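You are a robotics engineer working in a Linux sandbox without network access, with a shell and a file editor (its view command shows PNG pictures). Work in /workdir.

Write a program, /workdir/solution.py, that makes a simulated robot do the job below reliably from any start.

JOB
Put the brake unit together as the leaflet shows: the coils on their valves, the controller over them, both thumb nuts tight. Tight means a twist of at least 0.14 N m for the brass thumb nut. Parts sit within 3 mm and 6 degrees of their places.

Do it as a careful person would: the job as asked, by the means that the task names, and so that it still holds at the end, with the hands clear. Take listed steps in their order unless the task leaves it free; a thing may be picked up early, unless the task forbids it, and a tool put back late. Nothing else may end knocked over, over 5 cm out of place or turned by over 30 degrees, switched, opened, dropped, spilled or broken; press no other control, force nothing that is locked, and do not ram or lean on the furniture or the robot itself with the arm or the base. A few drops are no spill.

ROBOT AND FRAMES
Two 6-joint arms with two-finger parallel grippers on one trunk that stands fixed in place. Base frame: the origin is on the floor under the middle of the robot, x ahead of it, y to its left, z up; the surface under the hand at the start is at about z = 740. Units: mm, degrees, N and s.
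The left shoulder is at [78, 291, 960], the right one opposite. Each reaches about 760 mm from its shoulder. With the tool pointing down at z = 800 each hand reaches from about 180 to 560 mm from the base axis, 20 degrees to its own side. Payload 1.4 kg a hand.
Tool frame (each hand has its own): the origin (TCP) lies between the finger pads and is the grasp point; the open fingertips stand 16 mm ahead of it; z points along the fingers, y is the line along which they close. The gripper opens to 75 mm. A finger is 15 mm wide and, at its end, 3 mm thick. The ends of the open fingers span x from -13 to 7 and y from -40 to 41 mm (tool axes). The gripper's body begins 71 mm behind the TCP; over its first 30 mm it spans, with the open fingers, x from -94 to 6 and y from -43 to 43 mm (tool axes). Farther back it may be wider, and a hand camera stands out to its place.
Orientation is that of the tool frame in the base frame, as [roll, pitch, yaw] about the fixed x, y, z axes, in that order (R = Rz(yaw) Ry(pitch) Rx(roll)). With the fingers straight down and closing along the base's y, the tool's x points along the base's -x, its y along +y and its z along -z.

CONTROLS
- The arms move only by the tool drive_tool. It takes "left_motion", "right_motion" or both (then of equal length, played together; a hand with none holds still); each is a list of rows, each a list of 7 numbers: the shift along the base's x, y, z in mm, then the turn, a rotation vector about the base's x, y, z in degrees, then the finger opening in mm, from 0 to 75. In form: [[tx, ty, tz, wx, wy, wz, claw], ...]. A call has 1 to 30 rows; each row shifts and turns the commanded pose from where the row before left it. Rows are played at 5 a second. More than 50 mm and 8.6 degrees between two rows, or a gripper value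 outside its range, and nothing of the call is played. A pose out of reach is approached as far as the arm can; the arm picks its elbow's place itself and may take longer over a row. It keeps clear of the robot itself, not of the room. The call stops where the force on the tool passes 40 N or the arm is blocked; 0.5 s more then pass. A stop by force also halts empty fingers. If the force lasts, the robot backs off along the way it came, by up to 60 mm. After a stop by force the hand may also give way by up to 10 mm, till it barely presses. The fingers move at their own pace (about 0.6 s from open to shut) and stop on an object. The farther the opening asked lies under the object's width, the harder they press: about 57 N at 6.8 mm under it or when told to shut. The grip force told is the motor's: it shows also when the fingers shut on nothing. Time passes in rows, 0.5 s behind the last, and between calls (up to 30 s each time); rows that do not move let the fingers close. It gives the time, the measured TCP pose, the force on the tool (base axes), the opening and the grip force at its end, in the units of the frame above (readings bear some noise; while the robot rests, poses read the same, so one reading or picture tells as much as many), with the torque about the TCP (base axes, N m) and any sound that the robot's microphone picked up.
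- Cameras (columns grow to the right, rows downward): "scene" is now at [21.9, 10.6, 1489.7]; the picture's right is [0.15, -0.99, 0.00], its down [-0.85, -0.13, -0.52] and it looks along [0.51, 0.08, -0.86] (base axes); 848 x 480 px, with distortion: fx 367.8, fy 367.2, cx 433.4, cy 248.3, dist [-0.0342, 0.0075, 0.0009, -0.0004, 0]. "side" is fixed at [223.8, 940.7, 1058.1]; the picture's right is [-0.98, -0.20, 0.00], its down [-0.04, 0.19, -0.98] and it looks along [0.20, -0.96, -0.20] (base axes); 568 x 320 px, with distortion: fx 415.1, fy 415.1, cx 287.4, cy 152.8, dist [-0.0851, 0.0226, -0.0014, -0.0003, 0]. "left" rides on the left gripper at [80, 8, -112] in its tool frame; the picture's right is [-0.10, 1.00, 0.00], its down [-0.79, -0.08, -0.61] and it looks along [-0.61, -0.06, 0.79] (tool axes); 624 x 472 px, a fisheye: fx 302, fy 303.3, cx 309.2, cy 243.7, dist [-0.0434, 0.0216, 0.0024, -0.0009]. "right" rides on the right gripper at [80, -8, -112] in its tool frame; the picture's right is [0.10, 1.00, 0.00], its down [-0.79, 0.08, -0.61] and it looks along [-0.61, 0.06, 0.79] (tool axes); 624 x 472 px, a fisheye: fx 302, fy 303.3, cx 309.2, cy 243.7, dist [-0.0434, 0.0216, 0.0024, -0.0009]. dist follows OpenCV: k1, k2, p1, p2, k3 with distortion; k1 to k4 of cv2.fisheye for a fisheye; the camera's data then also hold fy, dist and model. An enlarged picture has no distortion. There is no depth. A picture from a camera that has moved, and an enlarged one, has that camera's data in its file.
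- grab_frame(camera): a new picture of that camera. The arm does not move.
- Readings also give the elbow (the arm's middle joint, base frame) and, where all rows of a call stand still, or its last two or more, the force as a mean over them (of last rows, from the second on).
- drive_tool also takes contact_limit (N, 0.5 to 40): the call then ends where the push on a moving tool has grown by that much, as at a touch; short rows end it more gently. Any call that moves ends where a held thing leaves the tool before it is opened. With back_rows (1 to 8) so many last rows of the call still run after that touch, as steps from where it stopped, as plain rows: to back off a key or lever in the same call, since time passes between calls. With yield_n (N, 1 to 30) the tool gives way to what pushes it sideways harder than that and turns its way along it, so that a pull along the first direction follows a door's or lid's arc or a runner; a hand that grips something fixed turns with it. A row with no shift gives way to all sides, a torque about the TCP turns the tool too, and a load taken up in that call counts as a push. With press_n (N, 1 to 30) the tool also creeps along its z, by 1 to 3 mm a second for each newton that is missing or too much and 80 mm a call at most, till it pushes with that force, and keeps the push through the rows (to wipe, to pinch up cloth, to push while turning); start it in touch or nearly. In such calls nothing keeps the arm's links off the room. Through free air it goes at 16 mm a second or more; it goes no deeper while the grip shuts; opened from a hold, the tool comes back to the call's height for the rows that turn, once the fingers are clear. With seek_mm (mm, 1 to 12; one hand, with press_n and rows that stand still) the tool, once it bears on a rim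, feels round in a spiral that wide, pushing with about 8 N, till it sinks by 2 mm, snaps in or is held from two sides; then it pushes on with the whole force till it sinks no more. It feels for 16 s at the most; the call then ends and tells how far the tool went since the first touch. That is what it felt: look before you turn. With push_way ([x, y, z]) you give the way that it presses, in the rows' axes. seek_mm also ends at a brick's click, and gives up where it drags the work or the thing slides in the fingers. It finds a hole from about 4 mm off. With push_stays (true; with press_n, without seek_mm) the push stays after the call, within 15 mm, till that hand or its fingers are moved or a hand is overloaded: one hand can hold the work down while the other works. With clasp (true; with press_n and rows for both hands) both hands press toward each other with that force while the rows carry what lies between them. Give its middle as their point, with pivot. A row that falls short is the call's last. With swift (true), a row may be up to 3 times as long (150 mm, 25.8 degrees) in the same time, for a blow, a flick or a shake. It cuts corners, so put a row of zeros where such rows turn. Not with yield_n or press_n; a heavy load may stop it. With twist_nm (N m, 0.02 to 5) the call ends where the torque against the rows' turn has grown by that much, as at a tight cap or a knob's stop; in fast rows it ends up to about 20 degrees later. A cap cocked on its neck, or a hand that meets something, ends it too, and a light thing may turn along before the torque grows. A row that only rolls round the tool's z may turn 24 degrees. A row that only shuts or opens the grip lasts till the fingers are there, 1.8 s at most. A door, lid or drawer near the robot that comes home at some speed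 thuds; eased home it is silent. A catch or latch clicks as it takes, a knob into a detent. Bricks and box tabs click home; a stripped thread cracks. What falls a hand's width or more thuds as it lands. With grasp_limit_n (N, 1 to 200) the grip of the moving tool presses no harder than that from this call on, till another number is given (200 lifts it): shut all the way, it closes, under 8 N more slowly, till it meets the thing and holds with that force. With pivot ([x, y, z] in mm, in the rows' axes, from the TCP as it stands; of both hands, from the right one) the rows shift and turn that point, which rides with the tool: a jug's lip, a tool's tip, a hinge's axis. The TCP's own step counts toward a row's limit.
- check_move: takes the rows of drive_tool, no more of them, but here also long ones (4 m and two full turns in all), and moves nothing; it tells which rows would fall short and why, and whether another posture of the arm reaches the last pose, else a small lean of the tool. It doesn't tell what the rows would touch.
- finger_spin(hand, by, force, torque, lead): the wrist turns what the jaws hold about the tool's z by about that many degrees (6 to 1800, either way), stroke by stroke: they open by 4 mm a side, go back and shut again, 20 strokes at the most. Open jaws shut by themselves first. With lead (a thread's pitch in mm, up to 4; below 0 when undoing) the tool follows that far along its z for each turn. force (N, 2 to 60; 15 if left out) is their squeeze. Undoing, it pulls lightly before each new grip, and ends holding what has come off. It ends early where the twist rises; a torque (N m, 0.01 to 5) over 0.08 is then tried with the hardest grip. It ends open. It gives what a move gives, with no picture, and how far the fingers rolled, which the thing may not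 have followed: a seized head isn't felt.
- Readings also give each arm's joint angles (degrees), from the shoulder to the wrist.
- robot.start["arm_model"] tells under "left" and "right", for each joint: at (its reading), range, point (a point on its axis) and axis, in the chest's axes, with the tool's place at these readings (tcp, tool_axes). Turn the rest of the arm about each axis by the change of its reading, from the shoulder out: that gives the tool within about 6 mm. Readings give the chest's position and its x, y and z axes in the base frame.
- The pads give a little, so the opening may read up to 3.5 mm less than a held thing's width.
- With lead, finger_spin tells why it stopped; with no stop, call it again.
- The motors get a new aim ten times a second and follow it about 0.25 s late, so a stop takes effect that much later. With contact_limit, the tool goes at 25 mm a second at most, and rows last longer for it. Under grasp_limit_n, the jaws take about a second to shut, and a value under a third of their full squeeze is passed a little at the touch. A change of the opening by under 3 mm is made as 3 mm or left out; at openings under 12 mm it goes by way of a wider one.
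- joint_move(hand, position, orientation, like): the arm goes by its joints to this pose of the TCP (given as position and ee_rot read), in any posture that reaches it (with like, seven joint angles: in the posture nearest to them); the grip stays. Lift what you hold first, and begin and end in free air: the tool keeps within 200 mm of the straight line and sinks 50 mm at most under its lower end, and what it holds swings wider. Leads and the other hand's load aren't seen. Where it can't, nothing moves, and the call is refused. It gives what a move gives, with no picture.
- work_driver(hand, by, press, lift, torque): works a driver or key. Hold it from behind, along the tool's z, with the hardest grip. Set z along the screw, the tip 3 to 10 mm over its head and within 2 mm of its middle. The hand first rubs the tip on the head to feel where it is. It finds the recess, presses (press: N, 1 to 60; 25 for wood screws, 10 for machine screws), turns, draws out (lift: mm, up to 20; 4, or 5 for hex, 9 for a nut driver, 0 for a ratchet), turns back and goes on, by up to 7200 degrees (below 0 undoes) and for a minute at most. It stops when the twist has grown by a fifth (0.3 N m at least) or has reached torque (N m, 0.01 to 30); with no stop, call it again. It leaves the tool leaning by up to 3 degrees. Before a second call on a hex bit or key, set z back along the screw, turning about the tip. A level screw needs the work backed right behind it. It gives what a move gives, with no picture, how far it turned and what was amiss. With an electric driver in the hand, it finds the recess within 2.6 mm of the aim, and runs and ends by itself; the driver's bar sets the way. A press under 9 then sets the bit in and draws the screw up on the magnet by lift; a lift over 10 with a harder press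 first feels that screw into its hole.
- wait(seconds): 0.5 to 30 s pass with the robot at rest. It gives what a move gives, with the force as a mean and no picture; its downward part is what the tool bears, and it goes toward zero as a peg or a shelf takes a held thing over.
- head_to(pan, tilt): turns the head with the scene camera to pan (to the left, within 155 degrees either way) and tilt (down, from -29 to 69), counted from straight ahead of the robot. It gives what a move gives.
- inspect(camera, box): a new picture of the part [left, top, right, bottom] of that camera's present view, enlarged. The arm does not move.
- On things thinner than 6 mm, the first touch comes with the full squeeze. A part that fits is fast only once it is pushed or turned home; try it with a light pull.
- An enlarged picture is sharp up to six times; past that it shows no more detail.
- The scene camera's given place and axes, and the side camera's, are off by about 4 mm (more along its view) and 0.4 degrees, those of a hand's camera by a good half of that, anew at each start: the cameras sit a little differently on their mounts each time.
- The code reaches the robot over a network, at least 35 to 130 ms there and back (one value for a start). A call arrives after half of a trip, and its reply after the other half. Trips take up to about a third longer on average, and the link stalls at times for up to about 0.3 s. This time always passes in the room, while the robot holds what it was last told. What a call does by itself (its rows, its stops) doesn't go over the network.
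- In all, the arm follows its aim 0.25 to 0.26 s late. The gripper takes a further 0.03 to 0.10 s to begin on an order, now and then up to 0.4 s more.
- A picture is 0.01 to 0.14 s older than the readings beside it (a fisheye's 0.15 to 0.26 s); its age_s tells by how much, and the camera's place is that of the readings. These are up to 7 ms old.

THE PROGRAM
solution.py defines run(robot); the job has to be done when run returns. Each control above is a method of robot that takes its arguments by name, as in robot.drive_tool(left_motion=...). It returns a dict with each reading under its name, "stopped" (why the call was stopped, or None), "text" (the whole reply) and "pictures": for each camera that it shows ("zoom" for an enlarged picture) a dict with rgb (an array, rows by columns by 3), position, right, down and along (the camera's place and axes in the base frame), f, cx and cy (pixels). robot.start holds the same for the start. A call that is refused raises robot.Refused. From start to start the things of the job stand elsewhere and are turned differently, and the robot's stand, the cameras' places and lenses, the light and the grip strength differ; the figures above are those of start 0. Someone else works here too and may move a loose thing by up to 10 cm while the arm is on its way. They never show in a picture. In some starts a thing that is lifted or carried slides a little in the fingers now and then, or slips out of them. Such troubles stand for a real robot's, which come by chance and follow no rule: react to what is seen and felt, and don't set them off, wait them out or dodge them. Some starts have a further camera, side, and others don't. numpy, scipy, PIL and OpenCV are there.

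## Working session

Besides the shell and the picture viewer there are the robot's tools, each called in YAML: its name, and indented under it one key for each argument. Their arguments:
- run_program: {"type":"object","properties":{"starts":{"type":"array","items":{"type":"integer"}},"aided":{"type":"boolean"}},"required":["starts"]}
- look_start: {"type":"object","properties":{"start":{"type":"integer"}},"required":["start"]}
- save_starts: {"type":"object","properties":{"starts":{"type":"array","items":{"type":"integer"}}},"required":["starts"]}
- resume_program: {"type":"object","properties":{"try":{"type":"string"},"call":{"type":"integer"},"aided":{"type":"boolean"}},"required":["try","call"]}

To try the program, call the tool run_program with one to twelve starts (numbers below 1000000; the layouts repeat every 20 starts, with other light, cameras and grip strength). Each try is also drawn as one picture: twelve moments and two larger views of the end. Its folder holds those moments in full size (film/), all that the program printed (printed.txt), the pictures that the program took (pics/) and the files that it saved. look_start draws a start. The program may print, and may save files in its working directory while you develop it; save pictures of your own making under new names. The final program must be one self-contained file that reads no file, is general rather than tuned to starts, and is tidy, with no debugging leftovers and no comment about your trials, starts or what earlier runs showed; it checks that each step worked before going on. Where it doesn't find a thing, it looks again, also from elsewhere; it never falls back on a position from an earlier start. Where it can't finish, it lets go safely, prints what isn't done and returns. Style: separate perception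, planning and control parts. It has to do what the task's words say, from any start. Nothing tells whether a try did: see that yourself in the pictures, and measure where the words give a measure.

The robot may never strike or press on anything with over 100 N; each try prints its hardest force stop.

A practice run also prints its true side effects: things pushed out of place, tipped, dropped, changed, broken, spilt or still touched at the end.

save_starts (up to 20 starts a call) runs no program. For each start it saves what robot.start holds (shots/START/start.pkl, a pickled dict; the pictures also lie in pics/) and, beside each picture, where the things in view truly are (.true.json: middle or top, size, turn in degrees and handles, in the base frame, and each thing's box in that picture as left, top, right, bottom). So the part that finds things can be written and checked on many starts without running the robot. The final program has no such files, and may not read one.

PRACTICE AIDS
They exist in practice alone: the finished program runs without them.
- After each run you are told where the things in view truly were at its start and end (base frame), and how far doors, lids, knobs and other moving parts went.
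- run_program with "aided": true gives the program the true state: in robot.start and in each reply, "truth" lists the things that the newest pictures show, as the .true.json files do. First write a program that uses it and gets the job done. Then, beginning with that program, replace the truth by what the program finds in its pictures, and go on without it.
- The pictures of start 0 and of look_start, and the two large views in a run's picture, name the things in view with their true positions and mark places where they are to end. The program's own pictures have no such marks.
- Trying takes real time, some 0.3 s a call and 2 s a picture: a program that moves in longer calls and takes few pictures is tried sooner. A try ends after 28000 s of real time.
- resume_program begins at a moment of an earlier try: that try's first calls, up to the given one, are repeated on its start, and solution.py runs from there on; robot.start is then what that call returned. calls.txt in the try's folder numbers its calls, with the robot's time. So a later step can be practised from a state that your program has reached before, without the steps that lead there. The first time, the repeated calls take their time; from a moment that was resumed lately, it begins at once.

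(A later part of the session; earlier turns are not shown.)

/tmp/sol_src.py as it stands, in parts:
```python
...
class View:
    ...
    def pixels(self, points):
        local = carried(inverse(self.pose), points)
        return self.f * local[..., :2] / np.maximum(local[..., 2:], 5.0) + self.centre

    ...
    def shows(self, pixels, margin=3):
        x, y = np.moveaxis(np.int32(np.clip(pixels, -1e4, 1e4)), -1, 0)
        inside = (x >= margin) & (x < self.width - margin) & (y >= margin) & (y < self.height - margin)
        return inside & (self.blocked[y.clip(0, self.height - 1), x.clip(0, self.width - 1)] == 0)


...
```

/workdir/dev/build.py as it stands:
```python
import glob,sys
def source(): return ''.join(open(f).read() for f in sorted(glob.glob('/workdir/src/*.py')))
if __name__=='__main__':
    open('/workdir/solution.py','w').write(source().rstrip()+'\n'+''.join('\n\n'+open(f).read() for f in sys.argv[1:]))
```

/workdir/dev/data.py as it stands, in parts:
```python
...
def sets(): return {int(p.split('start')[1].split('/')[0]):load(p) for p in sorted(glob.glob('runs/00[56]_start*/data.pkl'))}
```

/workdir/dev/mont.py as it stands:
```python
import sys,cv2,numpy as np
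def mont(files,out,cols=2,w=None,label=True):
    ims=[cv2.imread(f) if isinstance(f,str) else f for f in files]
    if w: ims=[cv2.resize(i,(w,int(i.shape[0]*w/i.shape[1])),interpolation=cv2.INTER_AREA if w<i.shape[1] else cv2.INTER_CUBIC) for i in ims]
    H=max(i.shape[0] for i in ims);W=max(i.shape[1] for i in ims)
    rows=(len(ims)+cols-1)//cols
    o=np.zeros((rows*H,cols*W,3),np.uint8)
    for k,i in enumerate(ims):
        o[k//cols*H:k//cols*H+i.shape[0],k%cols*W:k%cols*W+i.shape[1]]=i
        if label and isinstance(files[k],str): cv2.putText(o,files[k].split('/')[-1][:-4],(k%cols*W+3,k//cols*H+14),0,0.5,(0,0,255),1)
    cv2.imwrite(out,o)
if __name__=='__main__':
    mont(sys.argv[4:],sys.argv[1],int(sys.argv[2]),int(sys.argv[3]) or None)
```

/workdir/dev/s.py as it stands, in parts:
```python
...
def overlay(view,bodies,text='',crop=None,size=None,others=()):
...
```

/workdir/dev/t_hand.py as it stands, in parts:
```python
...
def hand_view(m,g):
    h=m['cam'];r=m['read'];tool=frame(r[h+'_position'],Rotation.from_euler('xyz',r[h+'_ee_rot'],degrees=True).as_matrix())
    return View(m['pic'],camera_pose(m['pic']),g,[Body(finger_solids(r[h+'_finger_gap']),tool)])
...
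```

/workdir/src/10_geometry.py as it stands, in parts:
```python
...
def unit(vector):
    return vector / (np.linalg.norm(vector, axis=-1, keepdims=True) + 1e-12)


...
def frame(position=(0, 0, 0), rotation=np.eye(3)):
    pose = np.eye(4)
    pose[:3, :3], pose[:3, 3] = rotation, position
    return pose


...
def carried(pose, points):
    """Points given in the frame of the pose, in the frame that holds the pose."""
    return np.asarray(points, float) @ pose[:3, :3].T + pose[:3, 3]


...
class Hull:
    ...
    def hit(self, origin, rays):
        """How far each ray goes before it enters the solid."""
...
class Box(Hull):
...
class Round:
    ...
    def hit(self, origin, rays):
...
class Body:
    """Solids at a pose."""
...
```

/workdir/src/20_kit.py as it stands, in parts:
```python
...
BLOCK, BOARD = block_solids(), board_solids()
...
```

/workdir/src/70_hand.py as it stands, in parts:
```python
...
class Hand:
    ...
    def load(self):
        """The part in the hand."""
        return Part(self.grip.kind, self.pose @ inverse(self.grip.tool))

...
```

View /workdir/runs/018_start60/film.png

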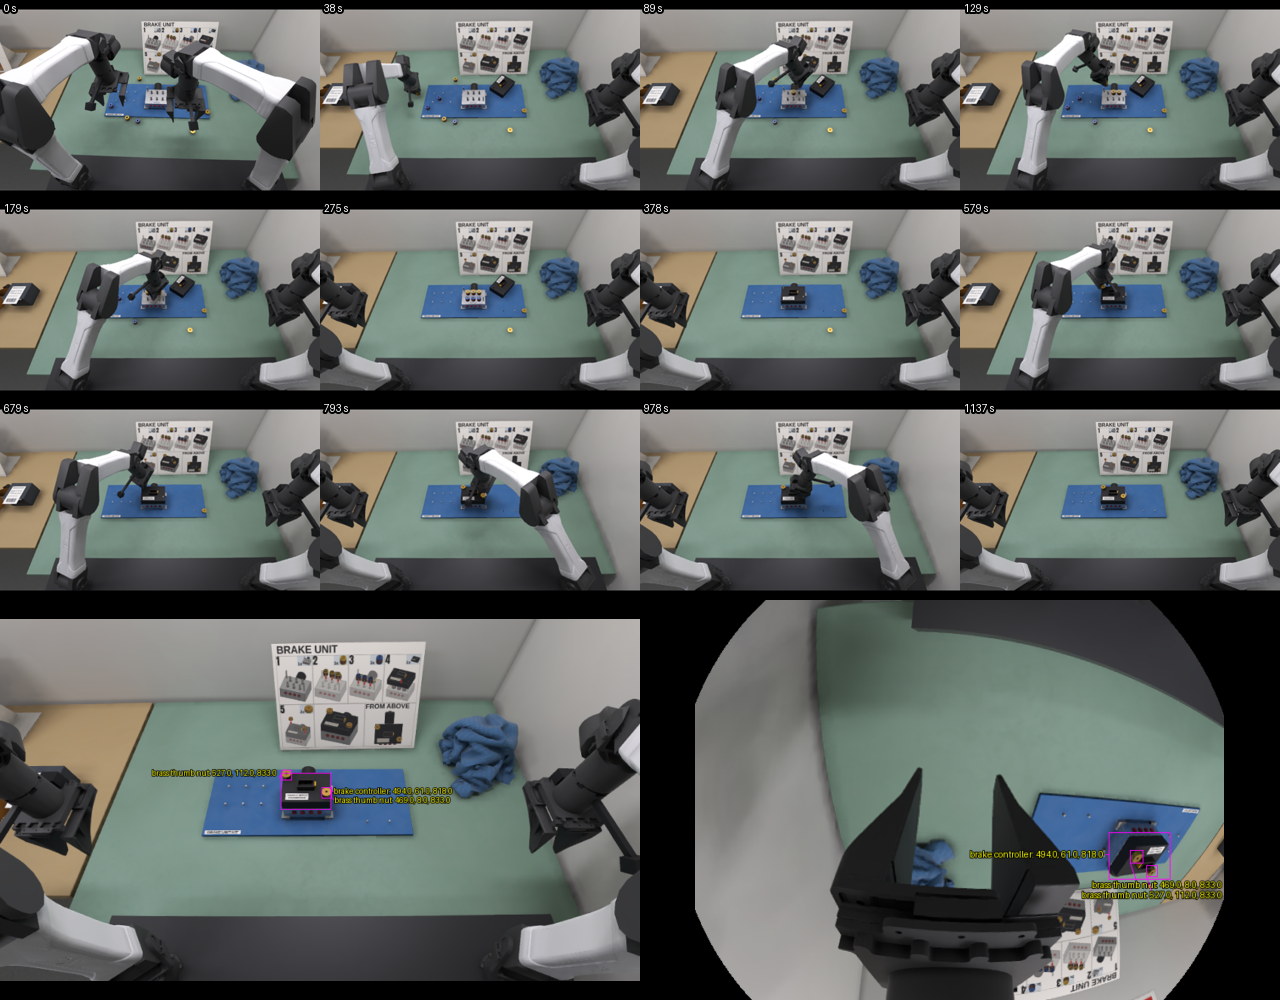

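```bash
cd /workdir/runs/018_start60; sed -n '262,292p;312,339p' log.txt | cut -c1-170; python3 ../../dev/mont.py ../../view/a.png 3 560 o077.jpg o086.jpg o090.jpg
```

```text
  #74 controller r6 sup 0.93 col 1.7 doubt 0.14 d [-1.5 -0.1  0.2] rot [0. 0. 0.] 0.3s
    r correct<reach c288 t288 [585.6 -86.6 807.1] lag [ 0.9 -1.2 -0.3] [-0.6 -0.1 -0.1] F [6.1 1.9 1.4] M [-2.  7.  3.] gap 41.6 0.4 
    r correct<reach c289 t289 [585.2 -85.7 808. ] lag [ 1.6 -0.7  0.4] [-0.5 -0.4 -0.3] F [-3.9 -3.6  0. ] M [-1. -2.  4.] gap 41.6 0.1 
    r close<take c290 t290 [584.7 -86.2 808. ] lag [ 1.1 -1.2  0.4] [-0.5 -0.2 -0.1] F [3.9 2.4 0. ] M [-19.  -3.   6.] gap 23.8 57.2 
    r withdraw<take c291 t291 [581.3 -85.1 824.5] lag [-2.3 -0.1 -5.1] [-0.2  1.   0.1] F [ 0.5  0.2 -4.9] M [-3.  2.  1.] gap 23.8 56.8 
    r withdraw<take c292 t293 [582.5 -85.  875.3] lag [-1.1  0.  -2.3] [-0.   0.7  0.2] F [-7.6 -4.5 -2.7] M [-2. -5.  2.] gap 23.8 57.2 
  #75 controller r5 sup 0.93 col 2.3 doubt 0.14 d [-0.3  0.5 -0.5] rot [ 0.2  0.5 -0.1] 0.3s
     held at [ 3.3  0.2 21. ] axis [-34.1   0.2 -46.1]
    r travel<arrive c294 t298 [492.7  37.  914.6] lag [-1.  -3.2 -2.2] [-1.1  0.2 -0.4] F [-6.3 -3.7 -3.5] M [-4. -1. -1.] gap 23.8 57.2 
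  #76 controller r5 sup 0.91 col 2.4 doubt 0.12 d [ 0.1  0.4 -0.3] rot [0.1 0.  0. ] 0.2s
     held at [ 3.2  0.1 21.4] axis [-34.    0.1 -46.1]
  #77 block r28 sup 0.47 col 0.2 doubt 1.43 d [-0.  25.9  3.6] rot [-4.3 -8.5 -0.1] 3.2s
  #78 block r38 sup 0.48 col 0.1 doubt 1.42 d [-0.1 26.   3.6] rot [-4.2 -8.5 -0.1] 3.0s
!! Trying again: the right hand does not see what it came for.
    r withdraw<let_go c297 t306 [493.7  37.7 933.8] lag [ 0.  -2.5 -5. ] [-1.   0.1 -0.5] F [-3.9 -4.  -3.7] M [ 2. -8. -4.] gap 23.8 56.6 
    r withdraw<let_go c298 t307 [482.5  30.1 945.4] lag [-1.7 -2.7 -5.4] [-1.3  0.6 -0.4] F [ 6.  3. -2.] M [-5.  4.  3.] gap 23.8 57.0 
    r travel<set_down c299 t311 [282.6  22.9 827.4] lag [-2.6 -2.  -4.7] [-0.9  0.3 -0. ] F [-1.6 -1.1 -2.6] M [ 2. -2.  4.] gap 23.8 56.8 
  #79 controller r5 sup 0.91 col 2.3 doubt 0.12 d [ 0.1 -0.3  0.2] rot [-0.1  0.   0. ] 0.2s
     held at [ 3.3 -0.  21. ] axis [-34.1   0.1 -46.1]
    r correct<set_down c301 t313 [286.   23.9 819.2] lag [-1.6 -3.2 -3.3] [-1.2  0.2 -0.3] F [-0.8  0.8 -1.2] M [-6.  1.  3.] gap 23.8 56.5 
    r set_down<let_go c302 t314 [286.8  23.8 814.9] lag [-0.8 -3.3 -3.6] [-1.2  0.2 -0.4] F [-1.  -0.3 -0.4] M [-6. -4. -1.] gap 23.8 57.5 
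    r set_down<let_go c303 t315 [286.7  24.1 810.6] lag [-0.9 -3.  -3.9] [-1.2  0.3 -0.4] F [-0.6 -0.4 -0.3] M [-2. -3.  0.] gap 23.8 56.8 
    r set_down<let_go c304 t316 [286.7  23.6 807.3] lag [-0.9 -3.5 -3.2] [-1.2  0.3 -0.5] F [-0.6  0.7 -0.4] M [-5.  1. -2.] gap 23.8 57.1 
    r set_down<let_go c305 t317 [286.9  23.6 803.2] lag [-0.7 -3.5 -3.3] [-1.2  0.3 -0.4] F [-0.8  1.4 -0.9] M [-4. -4. -3.] gap 23.8 56.3 
    r set_down<let_go c306 t318 [288.   25.5 801.3] lag [ 0.4 -1.6 -1.2] [-0.6 -0.  -0.4] F [0.2 0.3 0.9] M [ 3. -6. -5.] gap 23.8 56.9 
    r set_down<let_go c307 t319 [290.1  29.2 799.5] lag [2.5 2.1 1. ] [ 0.4 -0.4 -0.2] F [-0.1 -0.5  2.9] M [ 14. -13.  -7.] gap 23.8 57.6 
    r set_down<let_go c308 t320 [290.5  29.2 800.3] lag [ 2.9  2.1 -1.5] [ 0.5 -0.4 -0.2] F [ 0.4  0.9 -1.9] M [13. -5. -2.] gap 23.8 57.1 
    r release<set_down c309 t322 [289.   28.7 799.8] lag [ 1.4  1.6 -2. ] [ 0.2 -0.2 -0.1] F [ 1.9  0.9 -1.8] M [ 4. -6.  2.] gap 41.6 0.0 
    r withdraw<set_down c310 t323 [288.1  28.  821.1] lag [ 0.5  0.9 -2.7] [-0.  -0.  -0.1] F [ 0.   0.1 -2.4] M [3. 0. 2.] gap 41.6 0.1 
    r withdraw<set_down c311 t324 [287.6  27.5 833.5] lag [-0.   0.4 -2.3] [-0.  -0.  -0.1] F [ 0.1 -0.7 -1.9] M [ 0. -4.  1.] gap 41.6 0.1 
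    r travel<step c312 t329 [ 251.3 -399.2  977.4] lag [ 1.3  0.8 -2.6] [ 0.  -0.2  0.4] F [ 1.4 -0.3 -0.2] M [-1. -3.  4.] gap 41.6 0.0 
    l correct<arrive c336 t353 [493.4  69.3 898.5] lag [-3.3  3.2 -4.9] [1.3 0.8 0.3] F [ 5.4 -1.8 -2.1] M [7. 0. 0.] gap 23.8 57.0 
  #86 controller r5 sup 0.79 col 2.3 doubt 0.13 d [-0.  -0.4  0.2] rot [0.1 0.  0. ] 0.2s
     held at [ 1.7 -0.4 20.3] axis [-28.6   0.  -49.7]
  #87 block r5 sup 0.84 col 0.1 doubt 0.35 d [ 1.   1.  -0.7] rot [1.6 0.1 0.1] 0.5s
     OFFSET 3.3 53.9 [-2.8  1.7 54. ] [-1.5  0.4 -0.1]
    l correct<reach c339 t355 [496.9  65.7 893. ] lag [-2.5  1.6 -1.7] [0.5 0.3 0.1] F [-5.1  1.9 -3.8] M [-1.  3. -8.] gap 23.8 57.3 
    l correct<reach c340 t356 [497.   66.6 890.7] lag [-1.8  1.3 -1.7] [ 0.4  0.3 -0. ] F [-5.   1.5 -2.6] M [-2.  2. -4.] gap 23.8 57.0 
    l correct<reach c341 t357 [496.2  67.  889.5] lag [-1.9  1.2 -2.2] [ 0.4  0.3 -0.1] F [-2.9  2.4 -3.2] M [-6.  2. -2.] gap 23.8 57.3 
  #88 controller r5 sup 0.81 col 2.3 doubt 0.12 d [ 0.   0.2 -0. ] rot [-0.1 -0.  -0. ] 0.2s
     held at [ 1.8 -0.4 20.2] axis [-28.6   0.  -49.7]
  #89 block r5 sup 0.85 col -0.1 doubt 0.41 d [-1.4 -2.2  0.3] rot [-1.  -0.  -0.3] 0.4s
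     OFFSET 2.0 44.4 [ 1.6  0.7 44.4] [0.8 0.  0.1]
    l correct<reach c344 t359 [493.3  68.3 887. ] lag [-3.2  3.  -5.2] [ 1.2  0.5 -0. ] F [ 2.7 -0.8 -2.7] M [ 2.  1. -2.] gap 23.8 57.0 
    l correct<reach c345 t360 [495.5  66.2 890.8] lag [-1.9  2.1 -3.5] [ 1.2  0.2 -0. ] F [-2.   1.4 -2.9] M [ 6. -6.  2.] gap 23.8 57.5 
    l correct<reach c346 t361 [495.1  66.2 890.6] lag [-1.7  1.8 -3.1] [1.3 0.1 0.1] F [ 3.2 -1.7 -2.6] M [ 4. -3. -3.] gap 23.8 56.7 
  #90 controller r5 sup 0.81 col 2.3 doubt 0.12 d [-0.   0.1 -0.6] rot [ 0. -0. -0.] 0.2s
     held at [ 2.2 -0.4 20.7] axis [-28.6   0.  -49.7]
  #91 block r5 sup 0.84 col -0.2 doubt 0.38 d [ 0.4  0.4 -1. ] rot [ 1.4 -0.1  0.1] 0.4s
     OFFSET 0.7 46.0 [ 0.3  1.3 45.9] [-1.1 -0.1 -0.1]
    l lower<slide_on c349 t364 [495.   67.3 876.5] lag [-1.9  2.4 -1.2] [1.2 0.1 0.1] F [-0.3  0.2 -0.1] M [ 6.  6. -4.] gap 23.8 57.1 
  #92 controller r5 sup 0.79 col 2.3 doubt 0.12 d [-0.1  0.   0.4] rot [-0.  -0.   0.1] 0.2s
     held at [ 2.  -0.5 20.4] axis [-28.6   0.  -49.7]
    l lower<slide_on c351 t367 [495.2  68.2 860.4] lag [-1.7  2.7 -1.3] [1.  0.1 0.3] F [-0.2 -0.4 -2. ] M [8. 2. 1.] gap 23.8 57.0 
    l lower<slide_on c352 t369 [495.1  68.2 846. ] lag [-1.9  2.2 -0.6] [0.9 0.1 0.3] F [-0.3  0.  -1.1] M [9. 1. 6.] gap 23.8 56.7 
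    l release<fit_part c353 t370 [495.6  67.7 846. ] lag [-1.4  1.7 -0.6] [0.4 0.2 0.3] F [ 0.9 -0.7 -0.2] M [ 6.  3. -2.] gap 41.6 0.0 
    l withdraw<fit_part c354 t371 [496.2  67.3 864.2] lag [-0.8  1.3 -4.4] [0.3 0.  0.3] F [-0.3 -0.8 -2. ] M [ 5. -6. -2.] gap 41.6 0.0 
    l withdraw<fit_part c355 t373 [496.8  67.1 888.9] lag [-0.2  1.1 -3.7] [0.3 0.  0.2] F [ 0.1  0.4 -0.9] M [-1. -1.  0.] gap 41.6 0.0 
    l travel<step c356 t377 [249.7 460.7 979.4] lag [-0.3  0.7 -0.6] [ 0.1  0.1 -0.2] F [2.1 1.2 0.3] M [ 7.  0. -5.] gap 41.6 0.0 
```

View /workdir/view/a.png

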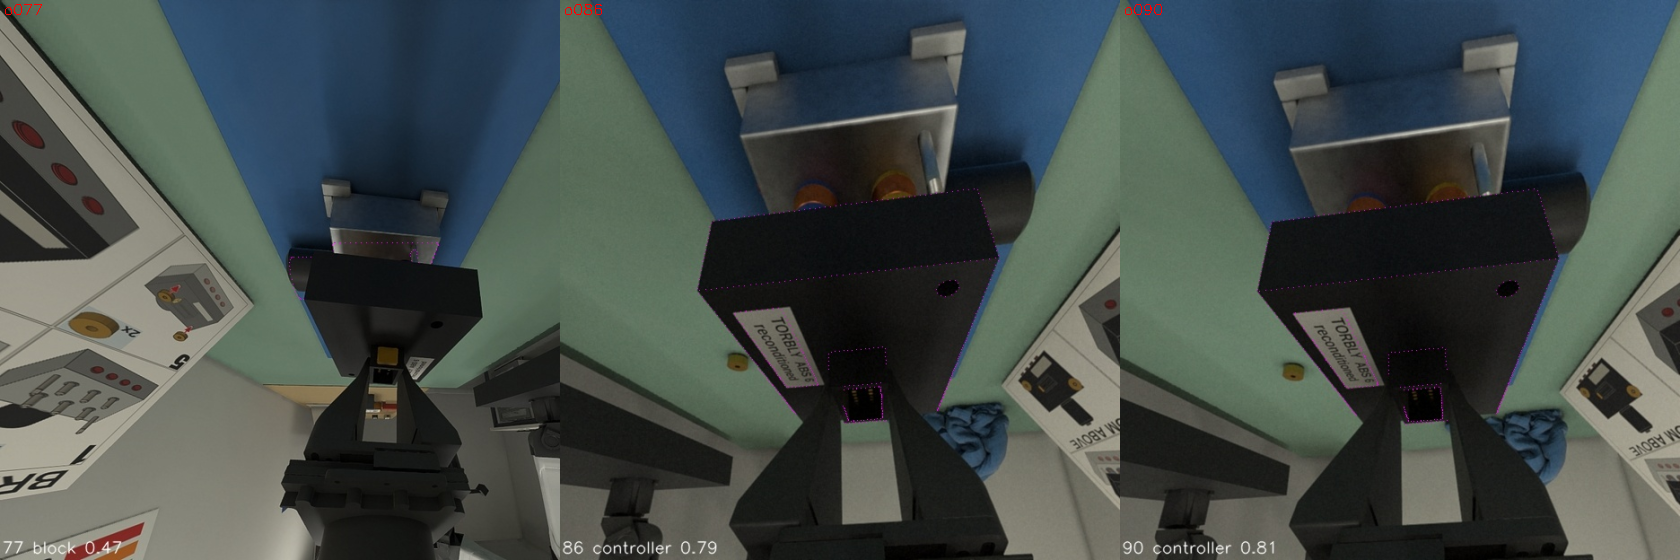

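```bash
cd /workdir && cat > dev/t_cradle.py <<'E'
from s import *; from data import sets; from t_hand import hand_view
S=sets();F=[f for f in pickle.load(open('dev/fits.pkl','rb')) if f['k']=='block' and f['support']>0.7]
V=[(hand_view(S[f['s']]['meta'][f['i']],f['g']),f['pose']) for f in F]
for d in glob.glob('runs/013_start40/v0*.pkl')+glob.glob('runs/018_start60/v0*.pkl'):
    pass
if __name__=='__main__':
  ims=[]
  for v,P in V[:6]:
    for c in((-42,58),(-42,-58),(43,62),(43,-62)):
        b=Body(BOARD[9:],P@frame((0,0,0)));p=carried(P,[*c,-42])
        if v.shows(v.pixels(p),30) and Body(BLOCK,P).hit(v.eye,unit(p-v.eye)[None])[0][0]>np.linalg.norm(p-v.eye)-15:
            ims.append(overlay(v,[Body([Box((0,.1),(0,.1),(0,.1))],frame(p)),b],str(c),28,280,[Body(BLOCK,P)]))
  mont(ims[:12],'view/a.png',6)
E
python3 dev/t_cradle.py; cat dev/calib.py | head -50
```

```text
from s import *; from data import sets; from t_hand import hand_view
import re,inspect
def params(fn):
    g={}
    class Rec(dict):
        def get(s,k,v): g.setdefault(k,v); return v
    fn(Rec(a=1));return g
def allpts(sol,eye,step): return np.vstack([p[0] for s_ in sol for p in s_.edges(eye,step)])
def calibrate(fn,items,fixed,its=4,reach=1.0,g=None):
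    g=dict(params(fn),**(g or {}));names=[k for k in g if k not in fixed]
    for it in range(its):
        H=np.eye(len(names))*0.5;b=np.zeros(len(names));sup=[]
        sol=fn(g);pert=[fn(dict(g,**{k:g[k]+1e-4})) for k in names]
        for item in items:
            v,pose,oth=item[0],item[1],(item[2] if len(item)>2 else ())
            f=fit_edges(v,sol,pose,reach,oth);item[1]=pose=f.pose;sup.append(f.support)
            body=Body(sol,pose);sc=v.scale(place_of(pose));step=3/sc*1.0137
            pts,px,n=visible_edges(v,body,step,oth)
            off,st=find_edges(v,body,px,n,int(max(3,sc*(1.5 if it<2 else 0.7))))
            eye=carried(inverse(pose),v.eye);A=allpts(sol,eye,step)
            from scipy.spatial import cKDTree
            idx=cKDTree(carried(pose,A)).query(pts)[1]
            pull=np.column_stack([((v.pixels(pts+.01*a)-px)*n).sum(1)/.01 for a in(X,Y,Z)])
            Jp=np.hstack([pull,np.radians(np.cross(pts-place_of(pose),pull))])
            cols=[]
            for p in pert:
                B=allpts(p,eye,step)
                cols.append((((B-A)[idx]@pose[:3,:3].T)*pull).sum(1)/1e-4 if len(B)==len(A) else np.zeros(len(idx)))
            Jg=np.column_stack(cols);w=st/(1+(off/(sc*(0.8 if it<2 else 0.3)))**2)**2
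            Hpp=Jp.T@(Jp*w[:,None])+np.eye(6)*1e-2;Hpg=Jp.T@(Jg*w[:,None])
            H+=Jg.T@(Jg*w[:,None])-Hpg.T@np.linalg.solve(Hpp,Hpg);b+=Jg.T@(w*off)-Hpg.T@np.linalg.solve(Hpp,Jp.T@(w*off))
        d=np.linalg.solve(H,b)
        for k,x in zip(names,d): g[k]=g[k]+x
    print('support',np.mean(sup).round(3),{k:round(float(x),2) for k,x in g.items()})
    return g
if __name__=='__main__':
    S=sets();F=pickle.load(open('dev/fits.pkl','rb'))
    def items(ks,th): return [[hand_view(S[f['s']]['meta'][f['i']],f['g']),f['pose']] for f in F if f['k'] in ks and f['support']>th]
    calibrate(block_solids,items(['block'],0.68),['vy'],6)
    calibrate(lambda g:coil_solids('yellow',g),items(['yellow'],0.6),['bot'],7)
    calibrate(lambda g:coil_solids('blue',g),items(['blue'],0.6),['bot'],7)
    calibrate(nut_solids,items(['nut'],0.45),['r'],6)
    calibrate(controller_solids,items(['controller'],0.55),[],12)Traceback (most recent call last):
  File "/workdir/dev/t_cradle.py", line 12, in <module>
    ims.append(overlay(v,[Body([Box((0,.1),(0,.1),(0,.1))],frame(p)),b],str(c),28,280,[Body(BLOCK,P)]))
               ~~~~~~~^^^^^^^^^^^^^^^^^^^^^^^^^^^^^^^^^^^^^^^^^^^^^^^^^^^^^^^^^^^^^^^^^^^^^^^^^^^^^^^^
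  File "/workdir/dev/s.py", line 17, in overlay
    _,px,_=visible_edges(view,b,4/k/view.scale(place_of(b.pose)),others)
           ~~~~~~~~~~~~~^^^^^^^^^^^^^^^^^^^^^^^^^^^^^^^^^^^^^^^^^^^^^^^^
  File "/tmp/sol_src.py", line 554, in visible_edges
    points = carried(body.pose, np.vstack([piece[0] for piece in pieces]))
                                ~~~~~~~~~^^^^^^^^^^^^^^^^^^^^^^^^^^^^^^^^
    return _nx.concatenate(arrs, 0, dtype=dtype, casting=casting)
           ~~~~~~~~~~~~~~~^^^^^^^^^^^^^^^^^^^^^^^^^^^^^^^^^^^^^^^
ValueError: need at least one array to concatenate
```

View /workdir/view/a.png

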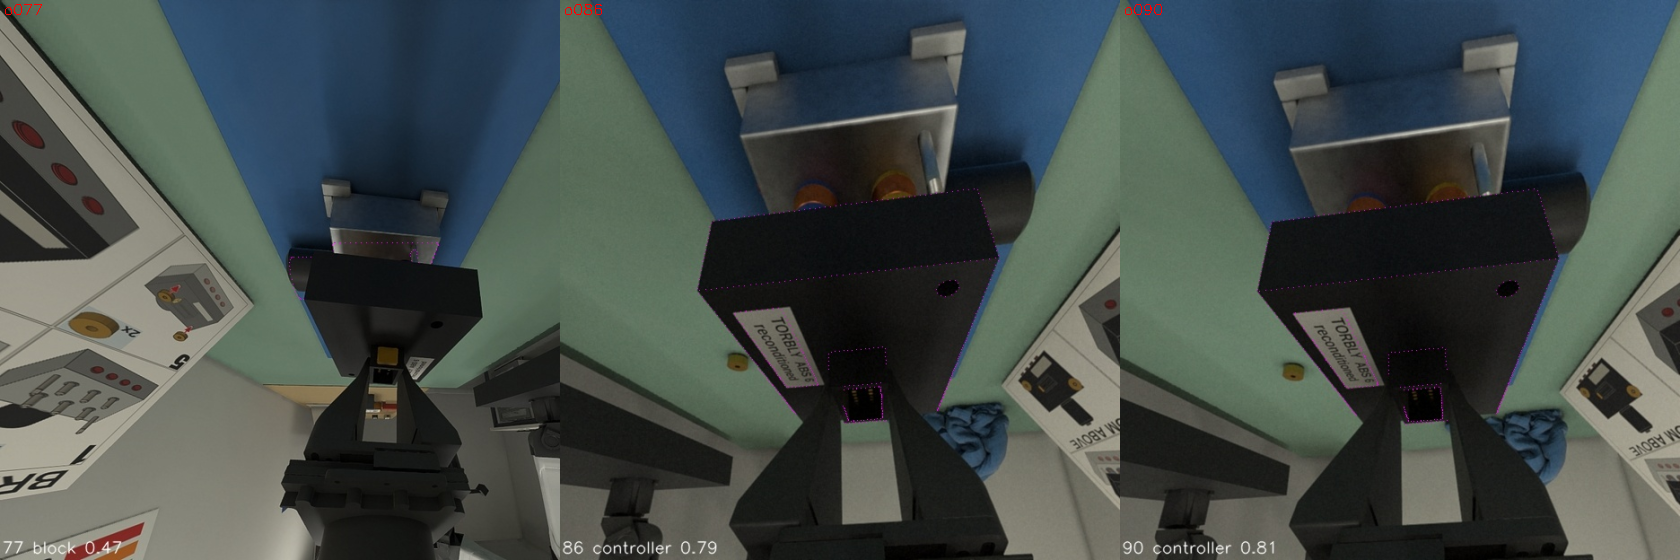

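```bash
cd /workdir && wc -l src/*
```

```text
  247 src/10_geometry.py
  116 src/20_kit.py
  297 src/30_vision.py
   61 src/40_cameras.py
  207 src/45_survey.py
  126 src/50_arm.py
  248 src/60_moves.py
  134 src/70_hand.py
  239 src/80_skills.py
   89 src/90_job.py
 1764 total
```

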